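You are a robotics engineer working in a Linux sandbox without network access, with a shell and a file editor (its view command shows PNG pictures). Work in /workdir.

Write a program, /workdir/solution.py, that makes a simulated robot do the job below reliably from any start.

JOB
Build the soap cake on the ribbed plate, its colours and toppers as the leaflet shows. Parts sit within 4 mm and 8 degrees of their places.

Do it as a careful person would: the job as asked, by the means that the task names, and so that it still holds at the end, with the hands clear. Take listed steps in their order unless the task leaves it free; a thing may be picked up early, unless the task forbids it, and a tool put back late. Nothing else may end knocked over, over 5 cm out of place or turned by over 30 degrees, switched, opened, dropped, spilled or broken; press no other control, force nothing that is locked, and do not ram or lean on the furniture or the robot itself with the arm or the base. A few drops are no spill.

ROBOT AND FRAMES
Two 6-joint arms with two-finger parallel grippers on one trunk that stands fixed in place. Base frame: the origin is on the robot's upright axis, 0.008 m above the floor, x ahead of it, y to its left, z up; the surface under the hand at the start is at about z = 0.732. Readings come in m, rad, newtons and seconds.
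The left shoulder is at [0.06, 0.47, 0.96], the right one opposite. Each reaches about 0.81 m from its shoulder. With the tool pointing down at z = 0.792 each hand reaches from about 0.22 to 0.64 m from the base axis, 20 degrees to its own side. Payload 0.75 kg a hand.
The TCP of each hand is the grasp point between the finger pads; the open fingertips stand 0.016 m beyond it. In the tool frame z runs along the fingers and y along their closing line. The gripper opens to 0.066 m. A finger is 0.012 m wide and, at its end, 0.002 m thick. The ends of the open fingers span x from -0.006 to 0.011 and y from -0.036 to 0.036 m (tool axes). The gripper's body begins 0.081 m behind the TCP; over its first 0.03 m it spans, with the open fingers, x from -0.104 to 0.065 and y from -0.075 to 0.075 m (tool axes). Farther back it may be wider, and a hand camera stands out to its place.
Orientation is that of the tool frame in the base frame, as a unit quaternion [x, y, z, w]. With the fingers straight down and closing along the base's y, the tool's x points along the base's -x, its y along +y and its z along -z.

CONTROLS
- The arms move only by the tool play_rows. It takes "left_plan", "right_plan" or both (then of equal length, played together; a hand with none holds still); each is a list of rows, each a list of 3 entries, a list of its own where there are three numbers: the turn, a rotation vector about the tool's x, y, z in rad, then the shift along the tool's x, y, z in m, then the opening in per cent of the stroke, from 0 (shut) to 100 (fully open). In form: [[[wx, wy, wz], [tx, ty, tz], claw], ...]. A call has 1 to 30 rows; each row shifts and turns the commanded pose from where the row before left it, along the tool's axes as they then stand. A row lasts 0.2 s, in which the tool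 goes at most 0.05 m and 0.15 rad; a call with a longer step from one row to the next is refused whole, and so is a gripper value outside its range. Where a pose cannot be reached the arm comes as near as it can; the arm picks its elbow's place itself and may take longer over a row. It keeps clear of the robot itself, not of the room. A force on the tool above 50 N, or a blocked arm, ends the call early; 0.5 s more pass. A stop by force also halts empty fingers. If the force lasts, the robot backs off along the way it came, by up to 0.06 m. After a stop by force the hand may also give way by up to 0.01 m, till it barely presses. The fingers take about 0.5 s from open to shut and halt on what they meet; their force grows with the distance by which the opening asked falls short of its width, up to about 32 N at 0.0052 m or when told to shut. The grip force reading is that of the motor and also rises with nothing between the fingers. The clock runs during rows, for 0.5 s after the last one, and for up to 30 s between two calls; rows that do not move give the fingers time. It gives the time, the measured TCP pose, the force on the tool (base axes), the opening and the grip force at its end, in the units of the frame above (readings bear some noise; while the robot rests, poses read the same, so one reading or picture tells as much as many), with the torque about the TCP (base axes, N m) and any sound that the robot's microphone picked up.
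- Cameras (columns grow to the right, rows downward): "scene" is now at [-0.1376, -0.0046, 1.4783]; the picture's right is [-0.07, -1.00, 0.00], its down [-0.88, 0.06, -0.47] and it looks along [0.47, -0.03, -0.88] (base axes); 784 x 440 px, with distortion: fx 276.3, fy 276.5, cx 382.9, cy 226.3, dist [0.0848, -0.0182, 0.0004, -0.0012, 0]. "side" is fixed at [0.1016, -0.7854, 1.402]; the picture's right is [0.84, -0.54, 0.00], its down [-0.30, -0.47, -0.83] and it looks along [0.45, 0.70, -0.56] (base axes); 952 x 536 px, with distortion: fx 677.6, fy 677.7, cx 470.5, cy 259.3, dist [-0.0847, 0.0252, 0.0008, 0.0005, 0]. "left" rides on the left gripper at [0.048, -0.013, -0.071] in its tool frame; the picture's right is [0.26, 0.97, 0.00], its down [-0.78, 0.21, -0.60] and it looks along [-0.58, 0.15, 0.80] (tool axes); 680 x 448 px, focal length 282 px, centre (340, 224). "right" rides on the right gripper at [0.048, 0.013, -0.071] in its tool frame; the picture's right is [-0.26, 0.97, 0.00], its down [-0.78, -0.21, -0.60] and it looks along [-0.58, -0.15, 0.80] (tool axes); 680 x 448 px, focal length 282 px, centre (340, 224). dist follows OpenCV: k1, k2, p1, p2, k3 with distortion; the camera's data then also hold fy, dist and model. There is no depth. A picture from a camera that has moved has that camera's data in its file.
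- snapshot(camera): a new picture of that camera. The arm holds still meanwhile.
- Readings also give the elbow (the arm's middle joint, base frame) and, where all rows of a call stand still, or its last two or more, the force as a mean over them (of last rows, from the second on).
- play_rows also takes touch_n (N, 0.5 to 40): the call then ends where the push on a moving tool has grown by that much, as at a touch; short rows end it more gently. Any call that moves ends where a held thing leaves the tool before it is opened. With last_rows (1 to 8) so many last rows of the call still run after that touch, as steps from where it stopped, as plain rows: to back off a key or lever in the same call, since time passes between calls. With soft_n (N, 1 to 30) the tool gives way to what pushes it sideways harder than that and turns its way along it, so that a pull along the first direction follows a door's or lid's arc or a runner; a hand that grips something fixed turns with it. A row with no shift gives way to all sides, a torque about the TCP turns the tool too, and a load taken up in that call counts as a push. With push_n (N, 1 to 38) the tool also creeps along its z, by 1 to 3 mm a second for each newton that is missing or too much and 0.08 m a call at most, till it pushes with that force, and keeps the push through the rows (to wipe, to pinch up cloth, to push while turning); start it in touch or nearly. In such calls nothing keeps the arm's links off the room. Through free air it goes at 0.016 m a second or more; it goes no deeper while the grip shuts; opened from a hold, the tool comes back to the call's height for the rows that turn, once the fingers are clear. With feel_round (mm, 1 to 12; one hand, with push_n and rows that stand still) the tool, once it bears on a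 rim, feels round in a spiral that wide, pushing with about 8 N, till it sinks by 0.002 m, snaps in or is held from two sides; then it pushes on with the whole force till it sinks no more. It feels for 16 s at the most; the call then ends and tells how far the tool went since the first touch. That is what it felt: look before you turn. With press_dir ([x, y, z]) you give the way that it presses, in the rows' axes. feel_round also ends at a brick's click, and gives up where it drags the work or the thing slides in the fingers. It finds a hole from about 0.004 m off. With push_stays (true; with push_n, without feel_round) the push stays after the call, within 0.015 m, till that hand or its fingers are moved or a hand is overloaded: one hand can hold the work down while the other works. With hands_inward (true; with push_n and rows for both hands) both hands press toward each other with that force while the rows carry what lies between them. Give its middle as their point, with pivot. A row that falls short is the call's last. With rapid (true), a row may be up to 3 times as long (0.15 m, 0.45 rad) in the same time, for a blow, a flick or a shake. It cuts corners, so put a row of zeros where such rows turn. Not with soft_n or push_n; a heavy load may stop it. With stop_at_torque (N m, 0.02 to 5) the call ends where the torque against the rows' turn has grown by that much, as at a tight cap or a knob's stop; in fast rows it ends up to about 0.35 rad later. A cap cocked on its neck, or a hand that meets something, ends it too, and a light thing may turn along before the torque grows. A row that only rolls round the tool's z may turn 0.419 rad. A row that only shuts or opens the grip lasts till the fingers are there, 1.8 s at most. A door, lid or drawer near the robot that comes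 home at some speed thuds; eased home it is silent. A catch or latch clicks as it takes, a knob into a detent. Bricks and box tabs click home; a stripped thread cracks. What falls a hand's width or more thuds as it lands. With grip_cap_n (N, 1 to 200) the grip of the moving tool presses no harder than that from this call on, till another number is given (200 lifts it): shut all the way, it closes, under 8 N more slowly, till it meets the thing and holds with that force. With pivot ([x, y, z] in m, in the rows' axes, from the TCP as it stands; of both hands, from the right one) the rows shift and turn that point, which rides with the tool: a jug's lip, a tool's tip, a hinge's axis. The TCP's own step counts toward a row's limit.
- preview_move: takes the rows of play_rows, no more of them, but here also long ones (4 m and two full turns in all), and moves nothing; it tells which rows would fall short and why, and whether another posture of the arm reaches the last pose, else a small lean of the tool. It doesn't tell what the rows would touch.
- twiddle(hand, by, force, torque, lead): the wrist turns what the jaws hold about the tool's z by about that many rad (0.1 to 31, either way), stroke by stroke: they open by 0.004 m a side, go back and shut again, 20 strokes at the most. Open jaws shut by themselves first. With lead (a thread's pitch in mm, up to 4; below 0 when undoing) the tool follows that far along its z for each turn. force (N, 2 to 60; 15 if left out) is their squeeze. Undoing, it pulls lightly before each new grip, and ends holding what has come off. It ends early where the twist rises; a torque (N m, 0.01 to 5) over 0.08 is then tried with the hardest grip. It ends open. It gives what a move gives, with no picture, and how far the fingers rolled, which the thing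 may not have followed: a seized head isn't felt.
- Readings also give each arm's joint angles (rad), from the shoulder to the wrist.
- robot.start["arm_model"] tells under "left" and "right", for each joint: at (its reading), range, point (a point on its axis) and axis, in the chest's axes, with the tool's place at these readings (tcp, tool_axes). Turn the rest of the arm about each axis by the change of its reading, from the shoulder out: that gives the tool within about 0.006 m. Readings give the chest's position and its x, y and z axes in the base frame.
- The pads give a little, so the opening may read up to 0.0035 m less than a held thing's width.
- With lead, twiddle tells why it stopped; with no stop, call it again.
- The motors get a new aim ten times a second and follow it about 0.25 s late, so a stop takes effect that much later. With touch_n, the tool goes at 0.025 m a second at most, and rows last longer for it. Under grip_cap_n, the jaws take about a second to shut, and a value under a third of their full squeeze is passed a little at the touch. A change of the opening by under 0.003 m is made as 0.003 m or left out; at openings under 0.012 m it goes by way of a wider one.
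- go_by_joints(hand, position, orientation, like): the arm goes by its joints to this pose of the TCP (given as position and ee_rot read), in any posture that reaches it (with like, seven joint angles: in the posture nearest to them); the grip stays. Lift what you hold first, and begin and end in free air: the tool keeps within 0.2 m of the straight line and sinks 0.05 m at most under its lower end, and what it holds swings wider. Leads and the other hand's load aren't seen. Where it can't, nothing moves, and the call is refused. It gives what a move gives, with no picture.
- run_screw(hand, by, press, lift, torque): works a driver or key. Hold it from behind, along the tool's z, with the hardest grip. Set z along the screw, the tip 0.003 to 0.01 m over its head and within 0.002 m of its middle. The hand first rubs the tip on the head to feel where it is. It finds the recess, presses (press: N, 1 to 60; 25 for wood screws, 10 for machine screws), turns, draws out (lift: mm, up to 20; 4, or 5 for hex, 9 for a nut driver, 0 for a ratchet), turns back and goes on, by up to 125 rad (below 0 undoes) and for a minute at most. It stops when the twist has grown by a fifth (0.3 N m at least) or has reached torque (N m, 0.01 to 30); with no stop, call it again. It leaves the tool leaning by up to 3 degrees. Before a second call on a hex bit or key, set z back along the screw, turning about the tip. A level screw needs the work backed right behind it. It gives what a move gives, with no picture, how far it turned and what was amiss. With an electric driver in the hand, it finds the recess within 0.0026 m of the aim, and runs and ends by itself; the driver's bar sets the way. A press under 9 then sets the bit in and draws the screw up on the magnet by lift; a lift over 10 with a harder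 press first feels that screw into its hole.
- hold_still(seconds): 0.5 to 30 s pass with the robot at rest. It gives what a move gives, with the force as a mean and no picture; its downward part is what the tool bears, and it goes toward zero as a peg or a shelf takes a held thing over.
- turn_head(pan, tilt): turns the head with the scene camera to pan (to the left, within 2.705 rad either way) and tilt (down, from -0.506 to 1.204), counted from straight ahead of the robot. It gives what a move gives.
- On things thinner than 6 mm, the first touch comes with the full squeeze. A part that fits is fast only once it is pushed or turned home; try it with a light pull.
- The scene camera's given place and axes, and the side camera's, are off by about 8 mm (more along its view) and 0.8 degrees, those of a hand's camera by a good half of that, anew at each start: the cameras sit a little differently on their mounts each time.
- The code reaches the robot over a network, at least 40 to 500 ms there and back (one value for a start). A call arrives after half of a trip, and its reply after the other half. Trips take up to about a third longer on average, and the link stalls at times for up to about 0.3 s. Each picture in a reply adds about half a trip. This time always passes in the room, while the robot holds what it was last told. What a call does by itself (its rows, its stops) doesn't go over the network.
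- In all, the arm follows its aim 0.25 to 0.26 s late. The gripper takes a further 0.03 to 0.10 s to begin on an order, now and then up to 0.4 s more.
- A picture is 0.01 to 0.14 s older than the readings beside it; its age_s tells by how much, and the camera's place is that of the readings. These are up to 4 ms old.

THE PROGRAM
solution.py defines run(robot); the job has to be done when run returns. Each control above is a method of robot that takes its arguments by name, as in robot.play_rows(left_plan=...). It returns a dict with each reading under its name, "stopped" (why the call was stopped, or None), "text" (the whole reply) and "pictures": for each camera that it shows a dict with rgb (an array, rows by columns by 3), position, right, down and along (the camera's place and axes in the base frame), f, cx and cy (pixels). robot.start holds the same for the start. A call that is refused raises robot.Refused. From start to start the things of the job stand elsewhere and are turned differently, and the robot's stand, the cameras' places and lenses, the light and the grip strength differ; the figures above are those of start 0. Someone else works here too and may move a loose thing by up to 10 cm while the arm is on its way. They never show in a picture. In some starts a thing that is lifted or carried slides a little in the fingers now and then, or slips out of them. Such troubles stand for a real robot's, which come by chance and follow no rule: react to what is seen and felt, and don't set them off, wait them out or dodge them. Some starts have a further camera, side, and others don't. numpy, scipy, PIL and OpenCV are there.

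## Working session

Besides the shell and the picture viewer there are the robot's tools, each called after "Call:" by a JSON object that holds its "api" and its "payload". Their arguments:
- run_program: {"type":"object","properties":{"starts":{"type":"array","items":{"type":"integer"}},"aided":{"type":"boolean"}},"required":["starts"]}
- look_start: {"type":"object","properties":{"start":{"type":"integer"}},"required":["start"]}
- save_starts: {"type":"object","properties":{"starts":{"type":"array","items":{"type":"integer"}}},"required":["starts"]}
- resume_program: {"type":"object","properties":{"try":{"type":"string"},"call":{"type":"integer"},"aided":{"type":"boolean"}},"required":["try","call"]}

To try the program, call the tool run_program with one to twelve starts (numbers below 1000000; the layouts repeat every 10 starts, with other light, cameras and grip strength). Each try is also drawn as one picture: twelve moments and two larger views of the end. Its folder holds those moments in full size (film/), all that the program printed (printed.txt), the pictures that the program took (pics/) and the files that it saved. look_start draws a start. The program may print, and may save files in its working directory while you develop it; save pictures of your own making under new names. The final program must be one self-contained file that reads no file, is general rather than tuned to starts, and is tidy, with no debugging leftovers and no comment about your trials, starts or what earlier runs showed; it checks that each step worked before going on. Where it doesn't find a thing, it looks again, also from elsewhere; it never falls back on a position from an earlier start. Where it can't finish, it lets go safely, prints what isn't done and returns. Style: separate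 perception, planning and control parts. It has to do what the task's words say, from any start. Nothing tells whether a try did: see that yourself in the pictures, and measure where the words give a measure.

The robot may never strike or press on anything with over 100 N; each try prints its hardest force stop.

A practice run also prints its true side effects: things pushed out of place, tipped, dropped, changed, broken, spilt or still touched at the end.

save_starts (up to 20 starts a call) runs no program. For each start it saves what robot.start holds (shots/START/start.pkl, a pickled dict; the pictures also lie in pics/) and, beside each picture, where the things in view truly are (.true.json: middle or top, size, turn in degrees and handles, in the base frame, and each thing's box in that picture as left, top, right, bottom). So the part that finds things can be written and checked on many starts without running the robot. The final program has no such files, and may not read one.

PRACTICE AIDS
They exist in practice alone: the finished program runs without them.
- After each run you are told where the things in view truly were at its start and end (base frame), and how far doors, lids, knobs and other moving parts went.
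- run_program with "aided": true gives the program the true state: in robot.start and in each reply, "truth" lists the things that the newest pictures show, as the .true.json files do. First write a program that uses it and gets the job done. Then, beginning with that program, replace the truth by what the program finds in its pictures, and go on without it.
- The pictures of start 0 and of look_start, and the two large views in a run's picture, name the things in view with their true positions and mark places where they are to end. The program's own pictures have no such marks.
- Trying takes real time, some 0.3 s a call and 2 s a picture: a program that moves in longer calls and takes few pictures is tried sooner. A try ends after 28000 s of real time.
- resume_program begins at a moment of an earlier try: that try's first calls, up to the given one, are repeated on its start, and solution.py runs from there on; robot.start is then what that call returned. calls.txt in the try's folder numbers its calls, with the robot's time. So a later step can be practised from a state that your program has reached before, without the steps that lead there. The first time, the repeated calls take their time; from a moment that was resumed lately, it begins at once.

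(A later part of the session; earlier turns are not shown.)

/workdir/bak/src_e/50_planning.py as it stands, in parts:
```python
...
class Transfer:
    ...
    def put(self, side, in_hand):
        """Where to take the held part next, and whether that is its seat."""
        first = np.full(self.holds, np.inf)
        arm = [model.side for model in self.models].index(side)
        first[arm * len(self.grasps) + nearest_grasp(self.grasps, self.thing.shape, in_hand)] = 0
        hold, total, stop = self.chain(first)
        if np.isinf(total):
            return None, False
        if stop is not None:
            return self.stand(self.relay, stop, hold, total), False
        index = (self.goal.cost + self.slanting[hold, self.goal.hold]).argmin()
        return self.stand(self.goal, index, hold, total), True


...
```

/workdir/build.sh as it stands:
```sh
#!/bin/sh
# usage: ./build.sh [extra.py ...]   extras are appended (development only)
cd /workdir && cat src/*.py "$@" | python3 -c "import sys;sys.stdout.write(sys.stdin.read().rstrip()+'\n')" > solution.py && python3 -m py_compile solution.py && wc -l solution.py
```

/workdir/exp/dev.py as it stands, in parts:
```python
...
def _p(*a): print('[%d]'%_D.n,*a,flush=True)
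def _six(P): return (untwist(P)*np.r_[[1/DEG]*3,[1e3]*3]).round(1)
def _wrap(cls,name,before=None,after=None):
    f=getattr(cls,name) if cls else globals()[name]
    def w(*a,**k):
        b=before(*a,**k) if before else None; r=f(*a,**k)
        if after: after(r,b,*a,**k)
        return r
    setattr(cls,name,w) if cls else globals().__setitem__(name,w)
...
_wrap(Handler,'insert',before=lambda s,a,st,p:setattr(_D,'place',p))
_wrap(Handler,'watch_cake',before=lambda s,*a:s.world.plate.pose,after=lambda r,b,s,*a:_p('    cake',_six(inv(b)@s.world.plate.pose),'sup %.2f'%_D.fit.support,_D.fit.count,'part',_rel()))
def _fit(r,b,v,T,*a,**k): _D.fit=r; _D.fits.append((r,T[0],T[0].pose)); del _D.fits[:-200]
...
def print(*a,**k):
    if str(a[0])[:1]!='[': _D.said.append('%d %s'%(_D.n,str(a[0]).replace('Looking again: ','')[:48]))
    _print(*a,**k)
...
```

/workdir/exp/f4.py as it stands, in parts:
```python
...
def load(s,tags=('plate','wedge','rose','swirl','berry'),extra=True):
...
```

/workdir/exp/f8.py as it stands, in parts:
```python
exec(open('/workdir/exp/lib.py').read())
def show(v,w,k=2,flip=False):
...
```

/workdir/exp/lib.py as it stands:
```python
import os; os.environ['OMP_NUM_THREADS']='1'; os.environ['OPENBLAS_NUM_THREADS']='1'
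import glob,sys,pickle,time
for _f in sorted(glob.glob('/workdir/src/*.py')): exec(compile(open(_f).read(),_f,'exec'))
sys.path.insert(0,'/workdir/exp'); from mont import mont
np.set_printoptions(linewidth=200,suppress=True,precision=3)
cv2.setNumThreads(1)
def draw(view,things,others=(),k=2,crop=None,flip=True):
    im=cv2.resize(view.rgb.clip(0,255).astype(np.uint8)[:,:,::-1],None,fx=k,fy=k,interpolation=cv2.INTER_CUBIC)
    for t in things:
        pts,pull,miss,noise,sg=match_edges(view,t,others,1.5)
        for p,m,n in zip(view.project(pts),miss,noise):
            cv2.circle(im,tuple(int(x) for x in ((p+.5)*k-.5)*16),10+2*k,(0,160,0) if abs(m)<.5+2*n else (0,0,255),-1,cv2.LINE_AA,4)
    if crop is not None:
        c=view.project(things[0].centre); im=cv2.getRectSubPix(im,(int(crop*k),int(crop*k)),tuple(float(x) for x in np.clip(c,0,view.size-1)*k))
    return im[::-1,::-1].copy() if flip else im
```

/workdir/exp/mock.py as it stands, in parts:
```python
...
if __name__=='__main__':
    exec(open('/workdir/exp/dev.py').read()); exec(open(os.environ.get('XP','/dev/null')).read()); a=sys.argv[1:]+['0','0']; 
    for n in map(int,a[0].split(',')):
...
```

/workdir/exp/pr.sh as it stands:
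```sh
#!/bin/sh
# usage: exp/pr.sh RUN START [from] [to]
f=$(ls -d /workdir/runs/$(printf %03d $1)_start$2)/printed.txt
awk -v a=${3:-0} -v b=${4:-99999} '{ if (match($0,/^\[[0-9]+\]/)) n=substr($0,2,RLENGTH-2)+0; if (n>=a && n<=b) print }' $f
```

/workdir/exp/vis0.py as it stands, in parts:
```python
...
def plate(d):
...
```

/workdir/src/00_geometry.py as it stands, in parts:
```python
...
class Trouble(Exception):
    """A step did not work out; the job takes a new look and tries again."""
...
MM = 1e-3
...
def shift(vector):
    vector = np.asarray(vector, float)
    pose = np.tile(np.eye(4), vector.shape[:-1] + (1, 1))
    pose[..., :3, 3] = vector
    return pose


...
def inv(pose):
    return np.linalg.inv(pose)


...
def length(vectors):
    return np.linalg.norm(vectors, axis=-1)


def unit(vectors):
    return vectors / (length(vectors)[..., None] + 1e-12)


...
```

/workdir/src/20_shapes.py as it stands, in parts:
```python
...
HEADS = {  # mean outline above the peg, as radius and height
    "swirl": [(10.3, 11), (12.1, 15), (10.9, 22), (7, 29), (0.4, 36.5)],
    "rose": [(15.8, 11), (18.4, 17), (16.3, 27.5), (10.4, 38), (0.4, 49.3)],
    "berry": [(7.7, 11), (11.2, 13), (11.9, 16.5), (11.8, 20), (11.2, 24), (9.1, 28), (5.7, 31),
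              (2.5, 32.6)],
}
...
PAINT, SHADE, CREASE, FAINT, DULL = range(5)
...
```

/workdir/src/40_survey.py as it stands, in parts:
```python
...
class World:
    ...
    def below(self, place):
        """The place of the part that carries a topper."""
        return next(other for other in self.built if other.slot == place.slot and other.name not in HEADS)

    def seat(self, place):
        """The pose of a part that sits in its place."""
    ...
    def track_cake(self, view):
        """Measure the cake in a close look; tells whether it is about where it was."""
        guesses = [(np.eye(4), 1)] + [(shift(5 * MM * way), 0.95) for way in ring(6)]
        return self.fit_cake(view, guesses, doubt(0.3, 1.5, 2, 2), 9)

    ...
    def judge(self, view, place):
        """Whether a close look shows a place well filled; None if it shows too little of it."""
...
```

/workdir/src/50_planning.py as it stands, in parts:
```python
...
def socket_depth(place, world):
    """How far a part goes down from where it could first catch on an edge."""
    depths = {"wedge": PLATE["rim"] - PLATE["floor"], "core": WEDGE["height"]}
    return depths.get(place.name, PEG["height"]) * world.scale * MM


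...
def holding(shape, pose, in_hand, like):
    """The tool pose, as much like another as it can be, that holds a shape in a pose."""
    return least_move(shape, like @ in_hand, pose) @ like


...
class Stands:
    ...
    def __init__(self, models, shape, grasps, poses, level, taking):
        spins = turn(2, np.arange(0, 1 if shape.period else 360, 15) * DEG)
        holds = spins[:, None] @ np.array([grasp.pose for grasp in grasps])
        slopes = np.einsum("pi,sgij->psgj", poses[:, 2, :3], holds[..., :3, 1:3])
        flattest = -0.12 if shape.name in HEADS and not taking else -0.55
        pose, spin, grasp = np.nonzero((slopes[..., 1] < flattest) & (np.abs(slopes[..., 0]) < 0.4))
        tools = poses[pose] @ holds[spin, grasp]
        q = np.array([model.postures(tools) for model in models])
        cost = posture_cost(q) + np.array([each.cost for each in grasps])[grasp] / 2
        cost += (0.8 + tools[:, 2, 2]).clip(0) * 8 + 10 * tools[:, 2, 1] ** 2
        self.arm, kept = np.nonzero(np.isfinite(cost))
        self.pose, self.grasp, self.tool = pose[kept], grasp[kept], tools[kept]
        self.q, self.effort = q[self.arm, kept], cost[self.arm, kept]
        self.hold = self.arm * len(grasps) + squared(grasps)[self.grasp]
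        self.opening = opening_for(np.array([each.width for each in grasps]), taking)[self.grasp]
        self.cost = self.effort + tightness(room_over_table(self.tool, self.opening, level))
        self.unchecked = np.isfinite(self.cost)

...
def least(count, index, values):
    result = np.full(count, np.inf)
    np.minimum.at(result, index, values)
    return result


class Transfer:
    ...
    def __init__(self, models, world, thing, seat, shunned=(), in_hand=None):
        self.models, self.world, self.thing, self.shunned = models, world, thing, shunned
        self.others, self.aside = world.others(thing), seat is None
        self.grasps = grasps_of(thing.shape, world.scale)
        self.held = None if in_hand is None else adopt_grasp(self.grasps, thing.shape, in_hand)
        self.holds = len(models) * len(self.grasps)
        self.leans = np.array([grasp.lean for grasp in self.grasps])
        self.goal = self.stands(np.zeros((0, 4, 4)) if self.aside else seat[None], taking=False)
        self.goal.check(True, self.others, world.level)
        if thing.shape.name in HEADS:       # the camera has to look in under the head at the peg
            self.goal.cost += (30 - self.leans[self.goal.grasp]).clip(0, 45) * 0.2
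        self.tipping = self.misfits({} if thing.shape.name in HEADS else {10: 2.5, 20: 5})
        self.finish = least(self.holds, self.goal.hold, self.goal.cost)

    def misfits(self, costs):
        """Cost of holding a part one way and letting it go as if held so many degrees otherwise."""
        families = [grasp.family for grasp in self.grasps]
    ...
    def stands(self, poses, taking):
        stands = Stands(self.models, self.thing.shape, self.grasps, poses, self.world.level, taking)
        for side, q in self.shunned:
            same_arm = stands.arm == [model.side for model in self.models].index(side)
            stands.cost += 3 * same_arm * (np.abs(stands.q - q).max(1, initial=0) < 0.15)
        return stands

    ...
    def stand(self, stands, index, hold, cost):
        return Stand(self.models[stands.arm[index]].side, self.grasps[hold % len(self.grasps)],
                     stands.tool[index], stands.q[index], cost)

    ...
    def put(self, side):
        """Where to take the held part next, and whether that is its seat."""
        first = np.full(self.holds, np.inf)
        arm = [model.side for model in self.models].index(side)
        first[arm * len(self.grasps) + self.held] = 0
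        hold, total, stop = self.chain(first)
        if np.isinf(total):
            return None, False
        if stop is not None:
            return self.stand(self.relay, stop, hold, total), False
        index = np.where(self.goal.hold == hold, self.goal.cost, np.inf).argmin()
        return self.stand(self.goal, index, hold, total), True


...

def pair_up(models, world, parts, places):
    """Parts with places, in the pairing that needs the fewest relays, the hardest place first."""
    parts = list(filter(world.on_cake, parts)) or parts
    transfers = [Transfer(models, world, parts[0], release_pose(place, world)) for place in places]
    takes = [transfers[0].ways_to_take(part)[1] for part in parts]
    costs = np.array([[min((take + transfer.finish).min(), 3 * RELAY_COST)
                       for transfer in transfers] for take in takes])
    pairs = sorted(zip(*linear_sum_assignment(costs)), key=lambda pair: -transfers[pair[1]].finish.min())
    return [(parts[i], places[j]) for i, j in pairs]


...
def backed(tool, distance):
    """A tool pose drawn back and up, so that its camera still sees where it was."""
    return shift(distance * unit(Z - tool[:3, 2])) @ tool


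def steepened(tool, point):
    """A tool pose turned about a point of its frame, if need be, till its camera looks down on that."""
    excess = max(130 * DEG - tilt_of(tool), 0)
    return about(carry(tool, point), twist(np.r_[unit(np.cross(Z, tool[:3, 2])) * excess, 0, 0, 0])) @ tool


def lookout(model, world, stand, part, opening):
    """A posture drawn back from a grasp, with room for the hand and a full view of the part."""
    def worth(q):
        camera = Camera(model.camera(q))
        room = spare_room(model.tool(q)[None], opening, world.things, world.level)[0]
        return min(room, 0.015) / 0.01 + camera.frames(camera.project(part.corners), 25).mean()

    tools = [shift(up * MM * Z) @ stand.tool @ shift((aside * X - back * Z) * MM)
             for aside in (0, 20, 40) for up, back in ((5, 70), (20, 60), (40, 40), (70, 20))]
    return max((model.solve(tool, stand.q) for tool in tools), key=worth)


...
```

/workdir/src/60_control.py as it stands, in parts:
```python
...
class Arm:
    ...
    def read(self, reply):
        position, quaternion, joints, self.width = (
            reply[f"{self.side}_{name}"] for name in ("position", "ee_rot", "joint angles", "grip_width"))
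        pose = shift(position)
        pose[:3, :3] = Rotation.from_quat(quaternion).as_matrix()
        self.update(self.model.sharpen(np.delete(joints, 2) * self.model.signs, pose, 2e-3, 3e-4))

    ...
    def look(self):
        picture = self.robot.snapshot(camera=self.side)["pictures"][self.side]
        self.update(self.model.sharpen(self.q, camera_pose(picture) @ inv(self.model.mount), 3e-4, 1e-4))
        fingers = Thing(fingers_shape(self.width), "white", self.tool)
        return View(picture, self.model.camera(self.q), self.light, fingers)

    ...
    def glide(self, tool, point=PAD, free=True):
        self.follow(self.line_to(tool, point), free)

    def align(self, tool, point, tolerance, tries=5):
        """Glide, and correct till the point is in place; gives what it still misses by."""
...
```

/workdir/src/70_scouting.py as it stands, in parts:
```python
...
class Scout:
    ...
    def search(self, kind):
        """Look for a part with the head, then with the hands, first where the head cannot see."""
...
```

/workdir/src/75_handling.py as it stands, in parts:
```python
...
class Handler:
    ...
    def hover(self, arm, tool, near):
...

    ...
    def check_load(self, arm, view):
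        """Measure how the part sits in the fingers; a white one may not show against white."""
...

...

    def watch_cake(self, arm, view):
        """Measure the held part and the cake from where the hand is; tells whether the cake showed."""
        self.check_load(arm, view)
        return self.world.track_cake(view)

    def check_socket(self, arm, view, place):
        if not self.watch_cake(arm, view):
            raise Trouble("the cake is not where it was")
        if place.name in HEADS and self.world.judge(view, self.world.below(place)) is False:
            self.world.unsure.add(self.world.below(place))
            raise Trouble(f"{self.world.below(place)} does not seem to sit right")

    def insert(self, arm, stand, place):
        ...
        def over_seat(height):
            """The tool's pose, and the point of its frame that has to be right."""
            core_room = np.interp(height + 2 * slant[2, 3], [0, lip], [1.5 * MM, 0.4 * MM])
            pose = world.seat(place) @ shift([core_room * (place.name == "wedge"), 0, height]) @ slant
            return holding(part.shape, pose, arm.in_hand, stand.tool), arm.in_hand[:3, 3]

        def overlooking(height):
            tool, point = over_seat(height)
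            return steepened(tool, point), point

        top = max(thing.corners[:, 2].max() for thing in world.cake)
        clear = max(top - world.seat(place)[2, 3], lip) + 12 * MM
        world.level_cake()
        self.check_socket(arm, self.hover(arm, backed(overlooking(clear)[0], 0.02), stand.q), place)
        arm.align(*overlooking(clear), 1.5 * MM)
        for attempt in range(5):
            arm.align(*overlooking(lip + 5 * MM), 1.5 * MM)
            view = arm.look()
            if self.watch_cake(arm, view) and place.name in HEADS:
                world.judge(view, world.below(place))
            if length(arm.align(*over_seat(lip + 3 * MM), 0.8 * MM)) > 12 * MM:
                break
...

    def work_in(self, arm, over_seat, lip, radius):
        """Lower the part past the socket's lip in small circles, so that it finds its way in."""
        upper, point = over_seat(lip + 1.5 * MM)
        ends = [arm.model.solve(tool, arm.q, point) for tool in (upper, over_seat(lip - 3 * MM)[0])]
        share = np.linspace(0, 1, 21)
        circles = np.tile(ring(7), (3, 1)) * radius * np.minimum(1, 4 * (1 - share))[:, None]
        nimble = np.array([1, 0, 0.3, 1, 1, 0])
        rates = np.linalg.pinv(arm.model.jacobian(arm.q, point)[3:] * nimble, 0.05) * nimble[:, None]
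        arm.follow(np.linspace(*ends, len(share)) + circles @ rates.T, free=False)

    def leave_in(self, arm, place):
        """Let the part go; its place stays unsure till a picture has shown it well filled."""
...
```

View /workdir/view/a.png

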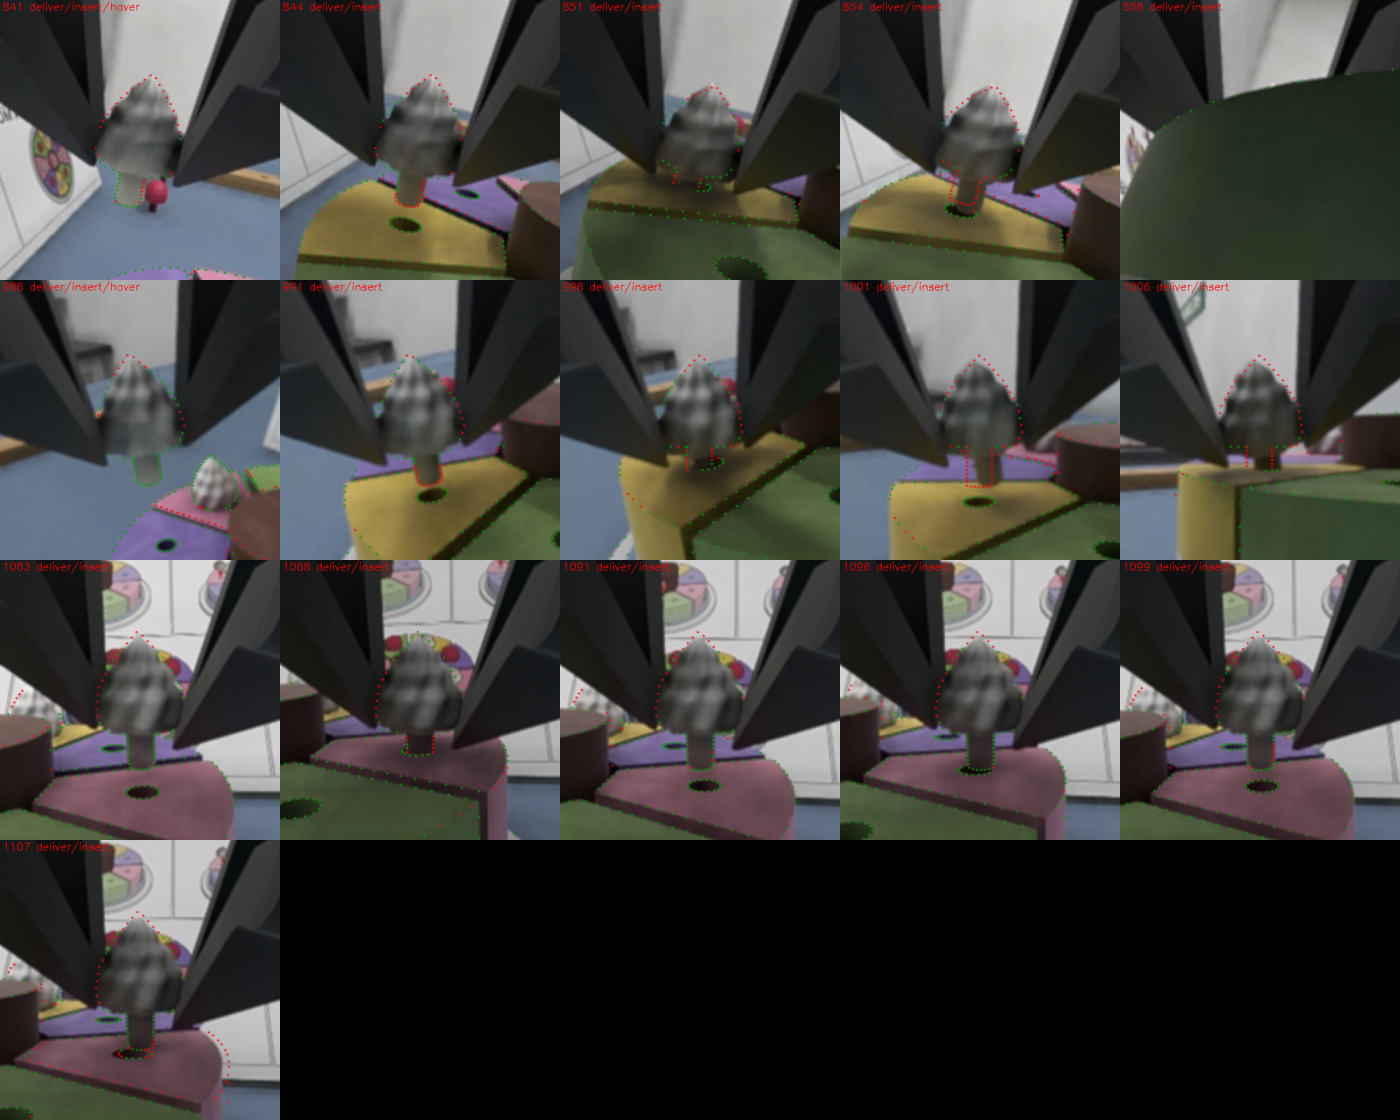

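```bash
cd /workdir; cat src/30_fitting.py; cat exp/ed.py
```

```text
# =============================================================================
# Perception: pictures, and laying shapes on them
# =============================================================================

COLOURS = {  # hue in degrees, and the range of saturation, under white light
    "white": (40, 0, 0.03), "pink": (338, 0.2, 0.33), "red": (350, 0.5, 0.75),
    "purple": (258, 0.22, 0.42), "yellow": (50, 0.4, 0.65), "green": (90, 0.23, 0.42),
    "brown": (18, 0.24, 0.42), "wood": (34, 0.32, 0.45),
}


def tint_of(rgb):
    """Hue and saturation as one complex number."""
    return (rgb @ np.exp(2j * np.pi / 3 * np.arange(3)).astype(np.complex64)) / (rgb.max(-1) + 6)


def unlikeness(tint, hue, least, most):
    aligned = tint * np.complex64(np.exp(-1j * hue * DEG))
    return np.abs(aligned - aligned.real.clip(least, most))


def grown(mask, pixels):
    return cv2.dilate(mask.astype(np.uint8), None, iterations=pixels) > 0


def camera_pose(picture):
    pose = shift(picture["position"])
    axes = np.column_stack([picture["right"], picture["down"], picture["along"]])
    pose[:3, :3] = Rotation.from_matrix(axes).as_matrix()
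    return pose


class Camera:
    """A camera without distortion in a known pose; a hand's camera unless told otherwise."""

    def __init__(self, pose, f=282, centre=(340, 224), size=(680, 448), fingers=None):
        self.pose, self.f, self.centre, self.size = pose, f, np.subtract(centre, 0.5), np.array(size)
        self.fingers = [fingers] if fingers else []

    @property
    def eye(self):
        return self.pose[:3, 3]

    def project(self, points):
        local = (points - self.eye) @ self.pose[:3, :3]
        return local[..., :2] / np.maximum(local[..., 2:], 2 * MM) * self.f + self.centre

    def rays(self, pixels):
        flat = (np.asarray(pixels, float) - self.centre) / self.f
        return flat @ self.pose[:3, :2].T + self.pose[:3, 2]

    def on_level(self, pixels, height):
        rays = self.rays(pixels)
        return self.eye + rays * (height - self.eye[2]) / np.minimum(rays[..., 2:], -1e-3)

    def frames(self, pixels, border=3):
        return ((pixels > border) & (pixels < self.size - 1 - border)).all(-1)

    def shows(self, points, others=(), margin=2 * MM):
        shown = self.frames(self.project(points))
        for other in [*self.fingers, *others]:
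            shown[shown] = ~other.hides(self.eye, points[shown], margin)
        return shown


class View(Camera):
    """A picture, freed of distortion and colour cast."""

    def __init__(self, picture, pose, light=None, fingers=None):
        self.raw = np.asarray(picture["rgb"])
        super().__init__(pose, picture["f"], (picture["cx"], picture["cy"]), self.raw.shape[1::-1],
                         fingers)
        if "dist" in picture:
            lens, plain = (np.array([[self.f, 0, self.centre[0]], [0, fy, self.centre[1]],
                                     [0, 0, 1]]) for fy in (picture["fy"], self.f))
            self.raw = cv2.undistort(self.raw, lens, np.array(picture["dist"]), None, plain)
        if light is not None:
            self.balance(light)

    def balance(self, light):
        """Light is how white things and the table look to this camera."""
        self.light = white, table = np.array(light, np.float32)
        gains = white.max() / white
        self.rgb = cv2.GaussianBlur(np.minimum(self.raw * gains, 255), (0, 0), 0.7)
        tint = tint_of(table * gains)
        self.colours = {**COLOURS, "table": (np.angle(tint) / DEG, abs(tint), 2 * abs(tint))}

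    def raw_at(self, points):
        column, row = self.project(points[self.shows(points, margin=6 * MM)]).round().astype(int).T
        return cv2.blur(self.raw, (3, 3))[row, column].astype(float)

    @cached_property
    def labels(self):
        """Where each colour shows; a pixel between two colours counts for both."""
        tint = tint_of(self.rgb)
        unlike = np.array([unlikeness(tint, *look) for look in self.colours.values()])
        likely = unlike <= unlike.min(0) + 0.04 * (abs(tint) > 0.22)
        level = self.rgb.max(2)
        table = np.median(np.r_[level[likely[-1]], 150])
        clear = (level * (1 + 2 * abs(tint)) > 0.5 * table) & ~self.mask(self.fingers)
        labels = dict(zip(self.colours, likely & clear))
        fringe = grown(labels["table"], 2) & ~labels["table"]       # where blur turns red to pink
        labels["red"] |= grown(labels["red"], 1) & fringe
        return labels

    def sample(self, pixels):
        pixels = pixels.astype(np.float32).reshape(len(pixels), -1, 2)
        return cv2.remap(self.rgb, pixels, None, cv2.INTER_CUBIC, borderMode=cv2.BORDER_REPLICATE)

    def outlines(self, thing):
        return [cv2.convexHull(self.project(carry(thing.pose, solid.corners)).astype(np.float32))
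                for solid in thing.shape.solids]

    def mask(self, things, grow=0):
        mask = np.zeros(self.size[::-1], np.uint8)
        for thing in things:
            if ((thing.corners - self.eye) @ self.pose[:3, 2]).max() > 10 * MM:
                for outline in self.outlines(thing):
                    cv2.fillConvexPoly(mask, outline.round().astype(np.int32), 1)
        return grown(mask, grow)


def measure_light(views, middle, radius):
    """How white things and the table look, from a stretch of table that has the plate in it."""
    spots = np.random.default_rng(0).uniform(-radius, radius, (6000, 3)) * [1, 1, 0] + middle
    seen = np.vstack([view.raw_at(spots) for view in views])
    clipped = seen.max(1) > 242
    if np.count_nonzero(~clipped) < 300:
        raise Trouble("the table is out of view")
    seen, glare = seen[~clipped], min(clipped.mean(), 0.45)
    level, blue = seen.min(1), (seen[:, 2] - seen[:, 0]) / (seen.max(1) + 20)
    table = np.median(seen[np.argsort(blue)[len(blue) // 2:]], axis=0)
    # Under glare only the plate's shaded parts tell, and they are duller than its blue ribs.
    pale = level >= np.interp(0.67 - 0.4 * glare, [0, 1], [table.min(), np.percentile(level, 99)])
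    return np.median(seen[pale & (blue <= np.percentile(blue[pale], 60 - 80 * glare))], axis=0), table


def doubt(tilt, yaw, across, up):
    """Covariance of a pose, from degrees and millimetres."""
    return np.diag(np.r_[np.array([tilt, tilt, yaw]) * DEG, np.array([across, across, up]) * MM]) ** 2


def find_edges(view, pixels, normals, signs, colour, reach):
    """How far along each normal the wanted edge lies, in pixels; NaN where there is none."""
    steps = np.arange(-np.ceil(reach.max()) - 2, np.ceil(reach.max()) + 2.1, 0.5)
    line = view.sample(pixels[:, None] + normals[:, None] * steps[:, None]).clip(0)
    change = line[:, 2:] - line[:, :-2]
    slope = length(change - 0.6 * change.mean(2, keepdims=True))
    before, peak, after = slope[:, 2:-4], slope[:, 3:-3], slope[:, 4:-2]
    look = view.colours[colour]
    like = (1 - unlikeness(tint_of(line), *look) / (0.25 + 0.5 * look[1])).clip(0)
    inner, outer, light = like[:, :-8], like[:, 8:], np.log(line.max(2) + 10)
    paint, darker = (inner - outer - 0.15) * inner, light[:, :-8] - light[:, 8:]
    contrast = np.choose(signs[:, None], [paint, darker - 0.08, (inner + outer > 1.5) * (peak - 2.0),
                                          np.maximum(paint, (abs(darker) - 0.08) * inner ** 2),
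                                          np.maximum(paint, (darker - 0.12) * inner ** 2 / 2)])
    steps = steps[4:-4]
    score = np.sqrt(contrast.clip(0) * peak) * (peak >= before) * (peak > after)
    score *= (1.5 - (steps / reach[:, None]) ** 2) * (np.abs(steps) <= reach[:, None])
    best = np.arange(len(pixels)), score.argmax(1)
    bend = np.minimum(before[best] - 2 * peak[best] + after[best], -1e-6)
    offset = steps[best[1]] + 0.25 * (before[best] - after[best]) / bend
    return np.where(score[best] > 0, offset, np.nan)


def match_edges(view, thing, others, reach):
    """Points on a thing's edges, with their pull on it, their miss and its usual size."""
    edges = thing.shape.edges_from(carry(inv(thing.pose), view.eye))
    points = carry(thing.pose, edges["point"])
    nearer = points + 3 * MM * unit(view.eye - points)
    shown = view.shows(nearer, [other for other in others if other is not thing], 1.0 * MM)
    edges, points = edges[shown], points[shown]
    if not shown.any():
        return points, points, np.zeros(0), np.zeros(0), np.zeros(0)
    pixels = view.project(points)
    along, outward = (view.project(carry(thing.pose, edges["point"] + 1e-4 * unit(edges[way])))
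                      - pixels for way in ("along", "outward"))
    normals = unit(along[:, ::-1] * [1, -1])
    normals *= np.where((normals * outward).sum(1, keepdims=True) < 0, -1, 1)
    zoom = view.f / ((points - view.eye) @ view.pose[:3, 2])
    noise = np.hypot(0.35, edges["rough"] * zoom)
    if thing.shape.name in HEADS and thing.seen_from < 0.3:
        for other in [*view.fingers, *others]:
            if other.colour == thing.colour and other is not thing:
                edges["sign"][other.hides(view.eye, points + unit(points - view.eye), 0)] = FAINT
    miss = find_edges(view, pixels, normals, edges["sign"], thing.colour, reach + 2 * noise)
    recede = -(normals * (pixels - view.centre)).sum(1) / view.f
    pull = np.column_stack([normals, recede]) @ view.pose[:3, :3].T * zoom[:, None]
    return points, pull, miss, noise, edges["sign"]


@dataclass
class Fit:
    shown: int              # edge points in view
    count: int              # how many of them lie on an edge of the picture
    closeness: float        # their share, weighted by how well they do, to choose between like poses
    hole: float             # their share for the hole's rim alone; 1 if it is out of view
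    doubt: np.ndarray

    @property
    def support(self):
        return self.count / self.shown

    @property
    def good(self):
        return self.support > 0.55 and self.count >= 12


def fit(views, things, others, prior, reach=6):
    """Move things, as one body, till their edges lie on those of the pictures."""
    pivot, poses = things[0].centre, [thing.pose for thing in things]
    stiffness, moved = inv(prior), np.zeros(6)
    for reach in np.r_[np.geomspace(reach, 1.5, 3 + int(reach) // 3), 1.5]:
        matches = [match_edges(view, thing, others, reach) for view in views for thing in things]
        points, pull, miss, noise, signs = (np.concatenate(part) for part in zip(*matches))
        rates = np.hstack([np.cross(points - pivot - moved[3:], pull), pull])
        found, miss, step = np.isfinite(miss), np.nan_to_num(miss), np.zeros(6)
        for _ in range(4):
            rest = (miss - rates @ step) / (0.4 * reach + 2 * noise)
            weighted = rates.T * found / (2 * noise * (1 + rest ** 2)) ** 2
            sureness = weighted @ rates + stiffness
            step = np.linalg.solve(sureness, weighted @ miss - stiffness @ moved)
        moved += step
        for thing, pose in zip(things, poses):
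            thing.pose = about(pivot, twist(moved)) @ pose
    close = found * (1 - ((miss - rates @ step) / (0.5 + 2 * noise)) ** 2).clip(0)
    close, rim = close[signs != CREASE], close[signs == SHADE] > 0
    shown = max(len(close), 1)
    return Fit(shown, np.count_nonzero(close), close.sum() / shown,
               rim.mean() if len(rim) > 5 else 1.0, inv(sureness))


def best_fit(views, things, others, guesses, prior, reach, enough=0.55, plenty=0.8):
    """Fit from several guesses, each a move with a weight; tells whether any of them matched."""
    before = best = [thing.pose for thing in things]
    best_worth = 0
    for move, weight in guesses:
        for thing, pose in zip(things, before):
            thing.pose = move @ pose
        result = fit(views, things, others, prior, reach)
        if result.support > enough and result.count >= 12 and weight * result.closeness > best_worth:
            best, best_worth = [thing.pose for thing in things], weight * result.closeness
            if weight * result.support > plenty:
                break
    for thing, pose in zip(things, best):
        thing.pose = pose
    return best_worth > 0


def slide(view, thing, evidence, reach, halo=5):
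    """Where near its place in the picture a thing's silhouette covers the evidence best.

    Evidence is 1 for the thing's colour, -1 for the table and 0 for what tells nothing.
    Colour in a halo round the silhouette, so many 32nds of its size wide, counts against it.
    Gives the pixel of the thing's centre, and a score of at most 1.
    """
    outlines = view.outlines(thing)
    low, high = np.vstack(outlines).min((0, 1)), np.vstack(outlines).max((0, 1))
    zoom = 32 / np.sqrt(np.prod(high - low))
    low, high = low - (halo + 1) / zoom, high + (halo + 1) / zoom
    inside = np.zeros(np.ceil((high - low) * zoom).astype(int)[::-1], np.float32)
    for outline in outlines:
        cv2.fillConvexPoly(inside, ((outline - low) * zoom * 16).astype(np.int32), 1, shift=4)
    around = cv2.dilate(inside, None, iterations=halo) - cv2.dilate(inside, None)
    room = int(reach * zoom) + 1
    crop = np.column_stack([np.eye(2) * zoom, room - low * zoom])
    patch = cv2.warpAffine(evidence, crop, [n + 2 * room for n in inside.shape[::-1]])
    scores = (cv2.matchTemplate(patch, inside, cv2.TM_CCORR)
              - cv2.matchTemplate(patch.clip(0), around, cv2.TM_CCORR))
    _, score, _, best = cv2.minMaxLoc(scores)
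    return view.project(thing.centre) + (np.array(best) - room) / zoom, score / inside.sum()


import glob
def sub(prefix,*pairs):
    f=glob.glob(f'/workdir/src/{prefix}*.py')[0]; s=open(f).read()
    for a,b in zip(pairs[::2],pairs[1::2]):
        assert s.count(a)==1,(s.count(a),a); s=s.replace(a,b)
    open(f,'w').write(s)
def cut(prefix,a,b,new=''):
    f=glob.glob(f'/workdir/src/{prefix}*.py')[0]; s=open(f).read(); assert s.count(a)==1,(a,s.count(a)); i=s.index(a); j=s.index(b,i+1) if b else len(s); open(f,'w').write(s[:i]+new+s[j:]); return s[i:j]
```

```bash
cd /workdir; cat > exp/t1.py <<'E'
import re,glob,sys,collections
R=collections.defaultdict(list)
for d in sorted(glob.glob('/workdir/runs/*')):
    n=int(d.split('/')[-1][:3])
    if not int(sys.argv[1])<=n<=int(sys.argv[2]): continue
    cur=None
    for l in open(d+'/printed.txt'):
        m=re.search(r"TAKE .*\('\w+', '(\w+)'\)",l)
        if m: kind=m[1]
        if cur and (m or 'Looking' in l or 'put ' in l or 'built' in l):
            R[cur[0]].append((d.split('/')[-1].replace('_start',':').lstrip('0'),cur[1],cur[2],cur[3][2::2],'Looking' in l)); cur=None
        m=re.search(r'\[(\d+)\].*put True.*lean(-?\d+)',l)
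        if m: cur=(kind,int(m[1]),int(m[2]),[])
        m=re.search(r'cake .* part \[(.*)\]',l)
        if m and cur: cur[3].append(float(m[1].split()[-1]))
for k,v in R.items():
    v=[x for x in v if x[2]<int(sys.argv[3])]
    print(k,len(v),sorted(collections.Counter(len(x[3]) for x in v).items()))
    print('   first z',sorted(collections.Counter(round(x[3][0]) for x in v if x[3]).items()))
    for x in v:
        if len(x[3])>1: print('   ',x)
E
python3 exp/t1.py 12 17 65
```

```text
wedge 170 [(0, 3), (1, 158), (2, 6), (4, 1), (5, 2)]
   first z [(0, 90), (1, 39), (2, 15), (3, 3), (4, 11), (5, 4), (6, 2), (7, 1), (8, 1), (14, 1)]
    ('12:19', 241, -30, [3.9, 1.6], False)
    ('14:21', 226, 40, [5.4, 6.2, 5.7, 1.8], False)
    ('14:23', 243, 30, [7.7, 7.1, 7.7, 7.8, 1.8], False)
    ('14:26', 310, 20, [5.7, 5.7, 6.3, 6.4, 5.3], True)
    ('14:28', 138, 0, [13.7, 0.1], False)
    ('14:28', 304, 30, [4.0, 2.0], False)
    ('14:28', 361, 10, [3.5, 3.2], False)
    ('16:8', 193, 30, [4.2, 1.9], False)
    ('17:9', 104, 10, [4.3, 0.8], False)
core 20 [(1, 20)]
   first z [(-1, 1), (0, 13), (1, 2), (2, 1), (3, 3)]
swirl 78 [(0, 4), (1, 69), (2, 1), (4, 1), (5, 3)]
   first z [(2, 6), (3, 24), (4, 26), (5, 8), (6, 6), (7, 2), (11, 1), (13, 1)]
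    ('12:12', 870, 30, [12.6, 2.5], False)
    ('17:8', 838, 45, [7.3, 14.3, 13.3, 12.6, 13.2], True)
    ('17:8', 986, 40, [6.1, 6.4, 6.4, 6.4, 6.4], True)
    ('17:8', 1075, 45, [6.8, 11.2, 11.2, 11.2, 10.9], True)
    ('17:9', 1084, 30, [11.0, 11.0, 8.7, 6.6], False)
berry 71 [(0, 4), (1, 64), (2, 2), (5, 1)]
   first z [(0, 1), (2, 11), (3, 12), (4, 24), (5, 11), (6, 4), (7, 1), (9, 1), (10, 1), (12, 1)]
    ('12:19', 541, 30, [7.0, 2.7], False)
    ('14:26', 717, 50, [9.9, 9.8, 9.6, 9.3, 9.2], True)
    ('16:3', 933, 30, [12.1, 4.1], False)
rose 16 [(0, 1), (1, 12), (2, 2), (3, 1)]
   first z [(2, 2), (3, 2), (4, 3), (5, 4), (7, 1), (8, 1), (11, 1), (12, 1)]
    ('14:24', 699, 56, [12.0, 11.2, 10.3], True)
    ('14:25', 657, 30, [8.2, 7.6], True)
    ('14:25', 694, 30, [10.8, 3.2], False)
```

```bash
cd /workdir; cp -r src bak/src_g; cat > /tmp/e.py <<'E'
import sys; sys.path.insert(0,'/workdir/exp'); from ed import *
sub('30','''    if thing.shape.name in HEADS and thing.seen_from < 0.3:
''','''    if thing.shape.name in HEADS and thing.seen_from < 0.3:
        before_wall = unit(points - view.eye)[:, 2] > -0.33
        edges["sign"][before_wall & (thing.colour == "white")] = FAINT
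''')
sub('50','''        flattest = -0.12 if shape.name in HEADS and not taking else -0.55
        pose, spin, grasp = np.nonzero((slopes[..., 1] < flattest) & (np.abs(slopes[..., 0]) < 0.4))
''','''        flattest = -0.45 if shape.name in HEADS and not taking else -0.55
        pose, spin, grasp = np.nonzero((slopes[..., 1] < flattest) & (np.abs(slopes[..., 0]) < 0.4))
''','''        if thing.shape.name in HEADS:       # the camera has to look in under the head at the peg
            self.goal.cost += (30 - self.leans[self.goal.grasp]).clip(0, 45) * 0.2
        self.tipping = self.misfits({} if thing.shape.name in HEADS else {10: 2.5, 20: 5})
        self.finish = least(self.holds, self.goal.hold, self.goal.cost)
''','''        if thing.shape.name in HEADS:       # the camera has to look in under the head at the peg
            self.goal.cost += (30 - self.leans[self.goal.grasp]).clip(0) * 0.2
            self.tipping, self.slanting = self.misfits({}), self.misfits({10: 4, 20: 8})
        else:
            self.tipping, self.slanting = self.misfits({10: 2.5, 20: 5}), self.misfits({})
        self.finish = (least(self.holds, self.goal.hold, self.goal.cost) + self.slanting).min(1)
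''','''        index = np.where(self.goal.hold == hold, self.goal.cost, np.inf).argmin()
''','''        index = (self.goal.cost + self.slanting[hold, self.goal.hold]).argmin()
''','''            stands.cost += 3 * same_arm * (np.abs(stands.q - q).max(1, initial=0) < 0.15)
''','''            alike = same_arm & (np.abs(stands.q - q).max(1, initial=0) < 0.15)
            stands.effort[alike] += 3
            stands.cost[alike] += 3
''','''def pair_up(''','''def entering(place, world, slant, height):
    """The pose of a part on its way into its place, clear of the core or of its hole's rim."""
    lip = socket_depth(place, world)
    if place.name == "wedge":
        aside = np.interp(height + 2 * slant[2, 3], [0, lip], [1.5 * MM, 0.4 * MM]) * X
    else:
        aside = slant[:3, 2] * [1, 1, 0] * min(height - lip, 0) / 2
    return world.seat(place) @ shift(aside + height * Z) @ slant


def pair_up(''')
cut('50','def steepened','def lookout')
cut('75','            core_room = np.interp','        top = max(','''            pose = entering(place, world, slant, height)
            return holding(part.shape, pose, arm.in_hand, stand.tool), arm.in_hand[:3, 3]

''')
cut('75','        self.check_socket(arm, self.hover','    def work_in','''        self.check_socket(arm, self.hover(arm, backed(over_seat(clear)[0], 0.02), stand.q), place)
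        arm.align(*over_seat(clear), 1.5 * MM)
        for radius in (1.2, 1.6, 2.4, 1.2, 2.8):
            arm.align(*over_seat(lip + 5 * MM), 1.5 * MM)
            view = arm.look()
            self.check_load(arm, view)
            if world.track_cake(view) and place.name in HEADS:
                world.judge(view, world.below(place))
            if length(arm.align(*over_seat(lip + 3 * MM), 0.8 * MM)) > 12 * MM:
                break
            self.work_in(arm, over_seat, lip, radius * MM)
            arm.glide(*over_seat(3 * MM if place.name in HEADS else -MM), free=False)
            if self.height_over_seat(arm, place) - slant[2, 3] < min(lip - 2.5 * MM, 10 * MM):
                return self.leave_in(arm, place)
            arm.glide(*over_seat(lip + 3 * MM))
        raise Trouble(f"{place} does not go in")

    def height_over_seat(self, arm, place):
        """Measured anew, without trusting the half hidden part to tell how it is held."""
        view, in_hand = arm.look(), arm.in_hand
        self.check_load(arm, view)
        self.world.track_cake(view)
        arm.in_hand = in_hand
        return (arm.load.pose - self.world.seat(place))[2, 3]

''')
cut('75','    def watch_cake','        if place.name in HEADS and self.world.judge','''    def check_socket(self, arm, view, place):
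        self.check_load(arm, view)
        if not self.world.track_cake(view):
            raise Trouble("the cake is not where it was")
''')
E
python3 /tmp/e.py; python3 - <<'E'
s=open('/workdir/exp/dev.py').read()
s=s.replace("_wrap(Handler,'watch_cake',before=lambda s,*a:s.world.plate.pose,after=lambda r,b,s,*a:_p('    cake',_six(inv(b)@s.world.plate.pose)","_wrap(World,'track_cake',before=lambda s,*a:s.plate.pose,after=lambda r,b,s,*a:s.held and _p('    cake',_six(inv(b)@s.plate.pose)")
open('/workdir/exp/dev.py','w').write(s)
E
./build.sh; head -30 exp/f8.py; exp/pr.sh 17 8 | tail -70 | cut -c1-150 | head -50
```

```text
2689 solution.py
exec(open('/workdir/exp/lib.py').read())
def show(v,w,k=2,flip=False):
    im=cv2.resize(v.rgb.clip(0,255).astype(np.uint8)[:,:,::-1],None,fx=k,fy=k,interpolation=cv2.INTER_CUBIC)
    for t in w.things:
        if (t.centre-v.eye)@v.pose[:3,2]<.03: continue
        for o in v.outlines(t): cv2.polylines(im,[(((o+.5)*k-.5)*16).clip(-1e6,1e6).astype(np.int32)],True,(0,0,255) if tilt_of(t.pose)>.2 else (0,90,0),1,cv2.LINE_AA,4)
    return im[::-1,::-1].copy() if flip else im
if __name__=='__main__':
  from collections import Counter
  ims=[]
  for s in(0,3,7):
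    sc=[l for l in pickle.load(open(f'runs/007_start{s}/log.pkl','rb')) if l['tag']=='scene'][0]; T=sc['truth']; t0=time.time()
    v=View(sc['scene'],camera_pose(sc['scene'])); v.balance(measure_light([v],WORK_MIDDLE,.22)); w=World()
    print(w.find_cake(v)); w.rescale(stand_on(w.plate,v.eye,w.level)); w.leaflet=find_leaflet(v,w.level); w.review(v)
    print(s,w.scale,w.plate.pose[:3,3],heading(w.plate.pose[:,0])/DEG,T[0],Counter(t.shape.name for t in w.loose),time.time()-t0, tilt_of(w.leaflet.pose)/DEG)
    for t in T[1:]:
        o=min(w.loose,key=lambda o:length(o.centre-t['centre']))
        if 'wedge' in t['name']: print(((o.centre-t['centre'])*1e3).round(),round(wrap(heading(o.pose[:,0])/DEG-t['yaw'],360)),end='; ')
    ims.append(show(v,w)[120:720,260:1320])
  mont(ims,'view/a.png',2,.9)
[1669]   put True right famfull skew0 lean80 cost16.4 q[ 0.53  1.11  1.18  1.85  0.93 -2.34]
[1672]     inhand True [-0.1  0.7 -0.1  0.4  0.2 -0.7] sup 0.65 33
[1672]     cake [ 0.4  0.1  0.3 -0.6 -0.6 -0.1] sup 0.85 232 part [ -8.4 -31.3   0.    9.1  -2.1  63.2]
[1672]   JUDGE wedge 6 True [ 0.1  0.1  0.2 -1.8 -0.1  0.3] sup 1.00 45
[1674]     align [ 0.4  0.5 -0.1] 2
[1675]     align [ 1.  -0.   1.9] 1
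[1676]     inhand False [-0.  0. -0.  0. -0.  0.] sup 0.43 22
[1676]     cake [ 0.5 -0.5  0.1  0.5  0.5 -0.5] sup 0.74 213 part [ -8.5 -31.7   0.    0.3   0.9  18.1]
[1676]   JUDGE wedge 6 True [-0.4  0.   0.1 -1.7 -0.3  0.3] sup 0.97 71
[1681]     align [-0.5 -0.9 -1. ] 5
[1684]     inhand False [ 0. -0.  0.  0.  0.  0.] sup 0.29 5
[1684]     cake [ 0.4  0.1  0.6 -0.  -0.2  0.8] sup 0.69 81 part [ 0.6  0.1  0.  -2.3  0.7  9. ]
[1686]     align [-0.7 -0.   1.9] 1
[1687]     inhand False [-0.  0. -0.  0. -0.  0.] sup 0.51 29
[1687]     cake [-0.3  0.  -0.8  0.1  0.  -0.8] sup 0.77 224 part [ -8.5 -31.8   0.    0.3  -0.1  17.4]
[1687]   JUDGE wedge 6 True [-0.2 -0.1  0.4 -1.7 -0.3  0.4] sup 0.96 72
[1692]     align [-0.3 -0.6 -1.9] 5
[1695]     inhand False [ 0. -0. -0.  0. -0.  0.] sup 0.29 5
[1695]     cake [ 0.3 -0.   0.4 -0.1 -0.2  0.8] sup 0.69 81 part [ 0.5 -0.1 -0.  -0.2  0.7  8.9]
[1698]     align [-0.7  0.5  0.4] 2
[1699]     inhand False [-0.  0.  0.  0.  0.  0.] sup 0.46 25
[1699]     cake [-0.4  0.  -0.4  0.  -0.3 -0.8] sup 0.78 234 part [ -8.6 -31.5   0.   -0.   -0.5  15.9]
[1699]   JUDGE wedge 6 True [-0.2 -0.1  0.2 -1.9 -0.3  0.3] sup 0.95 75
[1701]     align [ 0.4 -0.4 -1.1] 2
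[1704]     inhand False [-0. -0. -0. -0. -0.  0.] sup 0.50 1
[1704]     cake [0.3 0.1 1.5 1.5 2.4 0.6] sup 0.74 82 part [-0.1 -0.2  0.   3.  -1.7  2.3]
[1707]   JUDGE swirl 6 False [-0.   0.   0.  -0.1 -0.2  0.1] sup 0.21 29
[1710]   JUDGE swirl 6 True [ 0.1 -0.2  0.   0.1  0.   0.1] sup 1.00 36
[1714] survey [0.556 0.04  0.744] {'berry': 4, 'rack of 5': 1, 'rack of 4': 1, 'rose': 1}
Looking again: no white swirl is to be found.
[1771] survey [0.556 0.04  0.744] {'berry': 4, 'rack of 5': 1, 'rack of 4': 1, 'rose': 1}
[1774]   JUDGE swirl 4 False [-0.  0. -0.  0.  0.  0.] sup 0.00 38
[1778] survey [0.556 0.041 0.744] {'berry': 4, 'rack of 5': 1, 'rack of 4': 1, 'rose': 1}
Looking again: no white swirl is to be found.
[1841] survey [0.556 0.041 0.744] {'berry': 4, 'rack of 5': 1, 'rack of 4': 1, 'rose': 1}
[1844]   JUDGE swirl 4 False [-0. -0. -0.  0.  0.  0.] sup 0.00 40
[1848] survey [0.556 0.04  0.744] {'berry': 4, 'rack of 5': 1, 'rack of 4': 1, 'rose': 1}
Looking again: no white swirl is to be found.
[1914] survey [0.556 0.04  0.744] {'berry': 4, 'rack of 5': 1, 'rack of 4': 1, 'rose': 1}
[1917]   JUDGE swirl 4 False [ 0. -0. -0. -0.  0.  0.] sup 0.00 40
[1921] survey [0.556 0.04  0.744] {'berry': 4, 'rack of 5': 1, 'rack of 4': 1, 'rose': 1}
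Looking again: no white swirl is to be found.
[1978] survey [0.556 0.04  0.744] {'berry': 4, 'rack of 5': 1, 'rack of 4': 1, 'rose': 1}
[1981]   JUDGE swirl 4 False [-0. -0. -0.  0. -0.  0.] sup 0.00 40
[1985] survey [0.556 0.04  0.744] {'berry': 4, 'rack of 5': 1, 'rack of 4': 1, 'rose': 1}
Looking again: no white swirl is to be found.
[2042] survey [0.556 0.04  0.744] {'berry': 4, 'rack of 5': 1, 'rack of 4': 1, 'rose': 1}
[2045]   JUDGE swirl 4 False [ 0.   0.   0.  -0.2  1.2 -0.1] sup 0.03 40
[2049] survey [0.556 0.041 0.744] {'berry': 4, 'rack of 5': 1, 'rack of 4': 1, 'rose': 1}
Looking again: no white swirl is to be found.
```

```bash
cd /workdir; python3 exp/look.py 17:8 o 1710 1774 1844 1917 1981 2045 1676 1620 1340; exp/pr.sh 17 8 1236 1420 | grep -v -E "align|JUDGE wedge|cake|inhand" | cut -c1-150
```

```text
[1236] SETDOWN s118>111
[1236] TAKE the white swirl in slot 4 ('white', 'swirl') [0.44  0.16  0.755] tilt 113
[1236]   plan left famfull skew0 lean80 cost17.2 q[-0.48  0.95  1.16 -0.52  1.36 -1.02]
[1243]   plan left famfull skew0 lean70 cost6.0 q[-0.48  0.93  1.21 -0.51  1.3  -1.01]
[1255]   grip 20.2
[1257]   put True left famfull skew0 lean70 cost5.9 q[-1.09  1.04  1.22  1.45  1.16 -2.23]
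[1308]   JUDGE swirl 4 False [ 0. -0.  0.  0.  0.  0.] sup 0.00 40
[1313]   JUDGE swirl 4 False [ 0.  -0.   0.  -0.8 -0.3  0.4] sup 0.05 38
[1318]   JUDGE swirl 4 False [-0. -0. -0.  0. -0.  0.] sup 0.00 40
[1322] survey [0.547 0.048 0.744] {'berry': 4, 'rack of 5': 1, 'rack of 4': 1, 'rose': 1, 'swirl': 2}
[1322] TAKE the white swirl in slot 4 ('white', 'swirl') [0.409 0.042 0.761] tilt 0
[1322]   plan right famfull skew0 lean30 cost1.3 q[ 0.93  0.89  1.25  0.27  0.55 -0.62]
[1330]   plan left famfull skew0 lean110 cost29.3 q[-0.83  1.04  0.87 -0.16  1.3  -0.95]
[1340]   grip 20.4
[1342]   put False left famfull skew0 lean110 cost29.2 q[-0.89  0.75  1.45  0.15  1.01  0.95]
[1352] SETDOWN s118>112
[1352] TAKE the white swirl in slot 4 ('white', 'swirl') [0.381 0.12  0.755] tilt 114
[1352]   plan left famfull skew0 lean80 cost17.5 q[-1.02  1.    1.07  0.44  1.5   0.74]
[1356]   plan left famfull skew0 lean80 cost17.5 q[-1.02  0.99  1.09  0.44  1.47  0.73]
[1365]   grip 20.2
[1367]   put True left famfull skew0 lean80 cost17.5 q[-1.11  1.14  1.14  1.58  1.29 -2.29]
[1386]   JUDGE swirl 4 False [ 0.  0. -0.  0.  0.  0.] sup 0.00 38
[1388]   JUDGE swirl 4 False [ 0. -0.  0. -0.  0. -0.] sup 0.00 39
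[1390]   JUDGE swirl 4 False [ 0.  -0.1 -0.  -0.6  0.   0.3] sup 0.03 37
[1390] TAKE None ('white', 'swirl') [0.443 0.038 0.761] tilt 0
[1390]   plan right famfull skew0 lean30 cost7.8 q[ 0.98  0.93  1.17 -0.28  0.55  0.36]
[1397]   plan left famfull skew0 lean110 cost23.3 q[-0.82  0.78  1.45 -0.13  0.48 -1.95]
[1407]   grip 20.0
[1409]   put False left famfull skew0 lean110 cost10.5 q[-1.31  1.02  1.18  1.07  1.   -2.  ]
[1419] SETDOWN s59>119
[1419] TAKE the white swirl in slot 4 ('white', 'swirl') [ 0.375 -0.042  0.755] tilt 76
[1419]   plan right famfull skew0 lean40 cost2.6 q[ 1.12  0.7   1.76 -1.23  0.45 -1.44]
```

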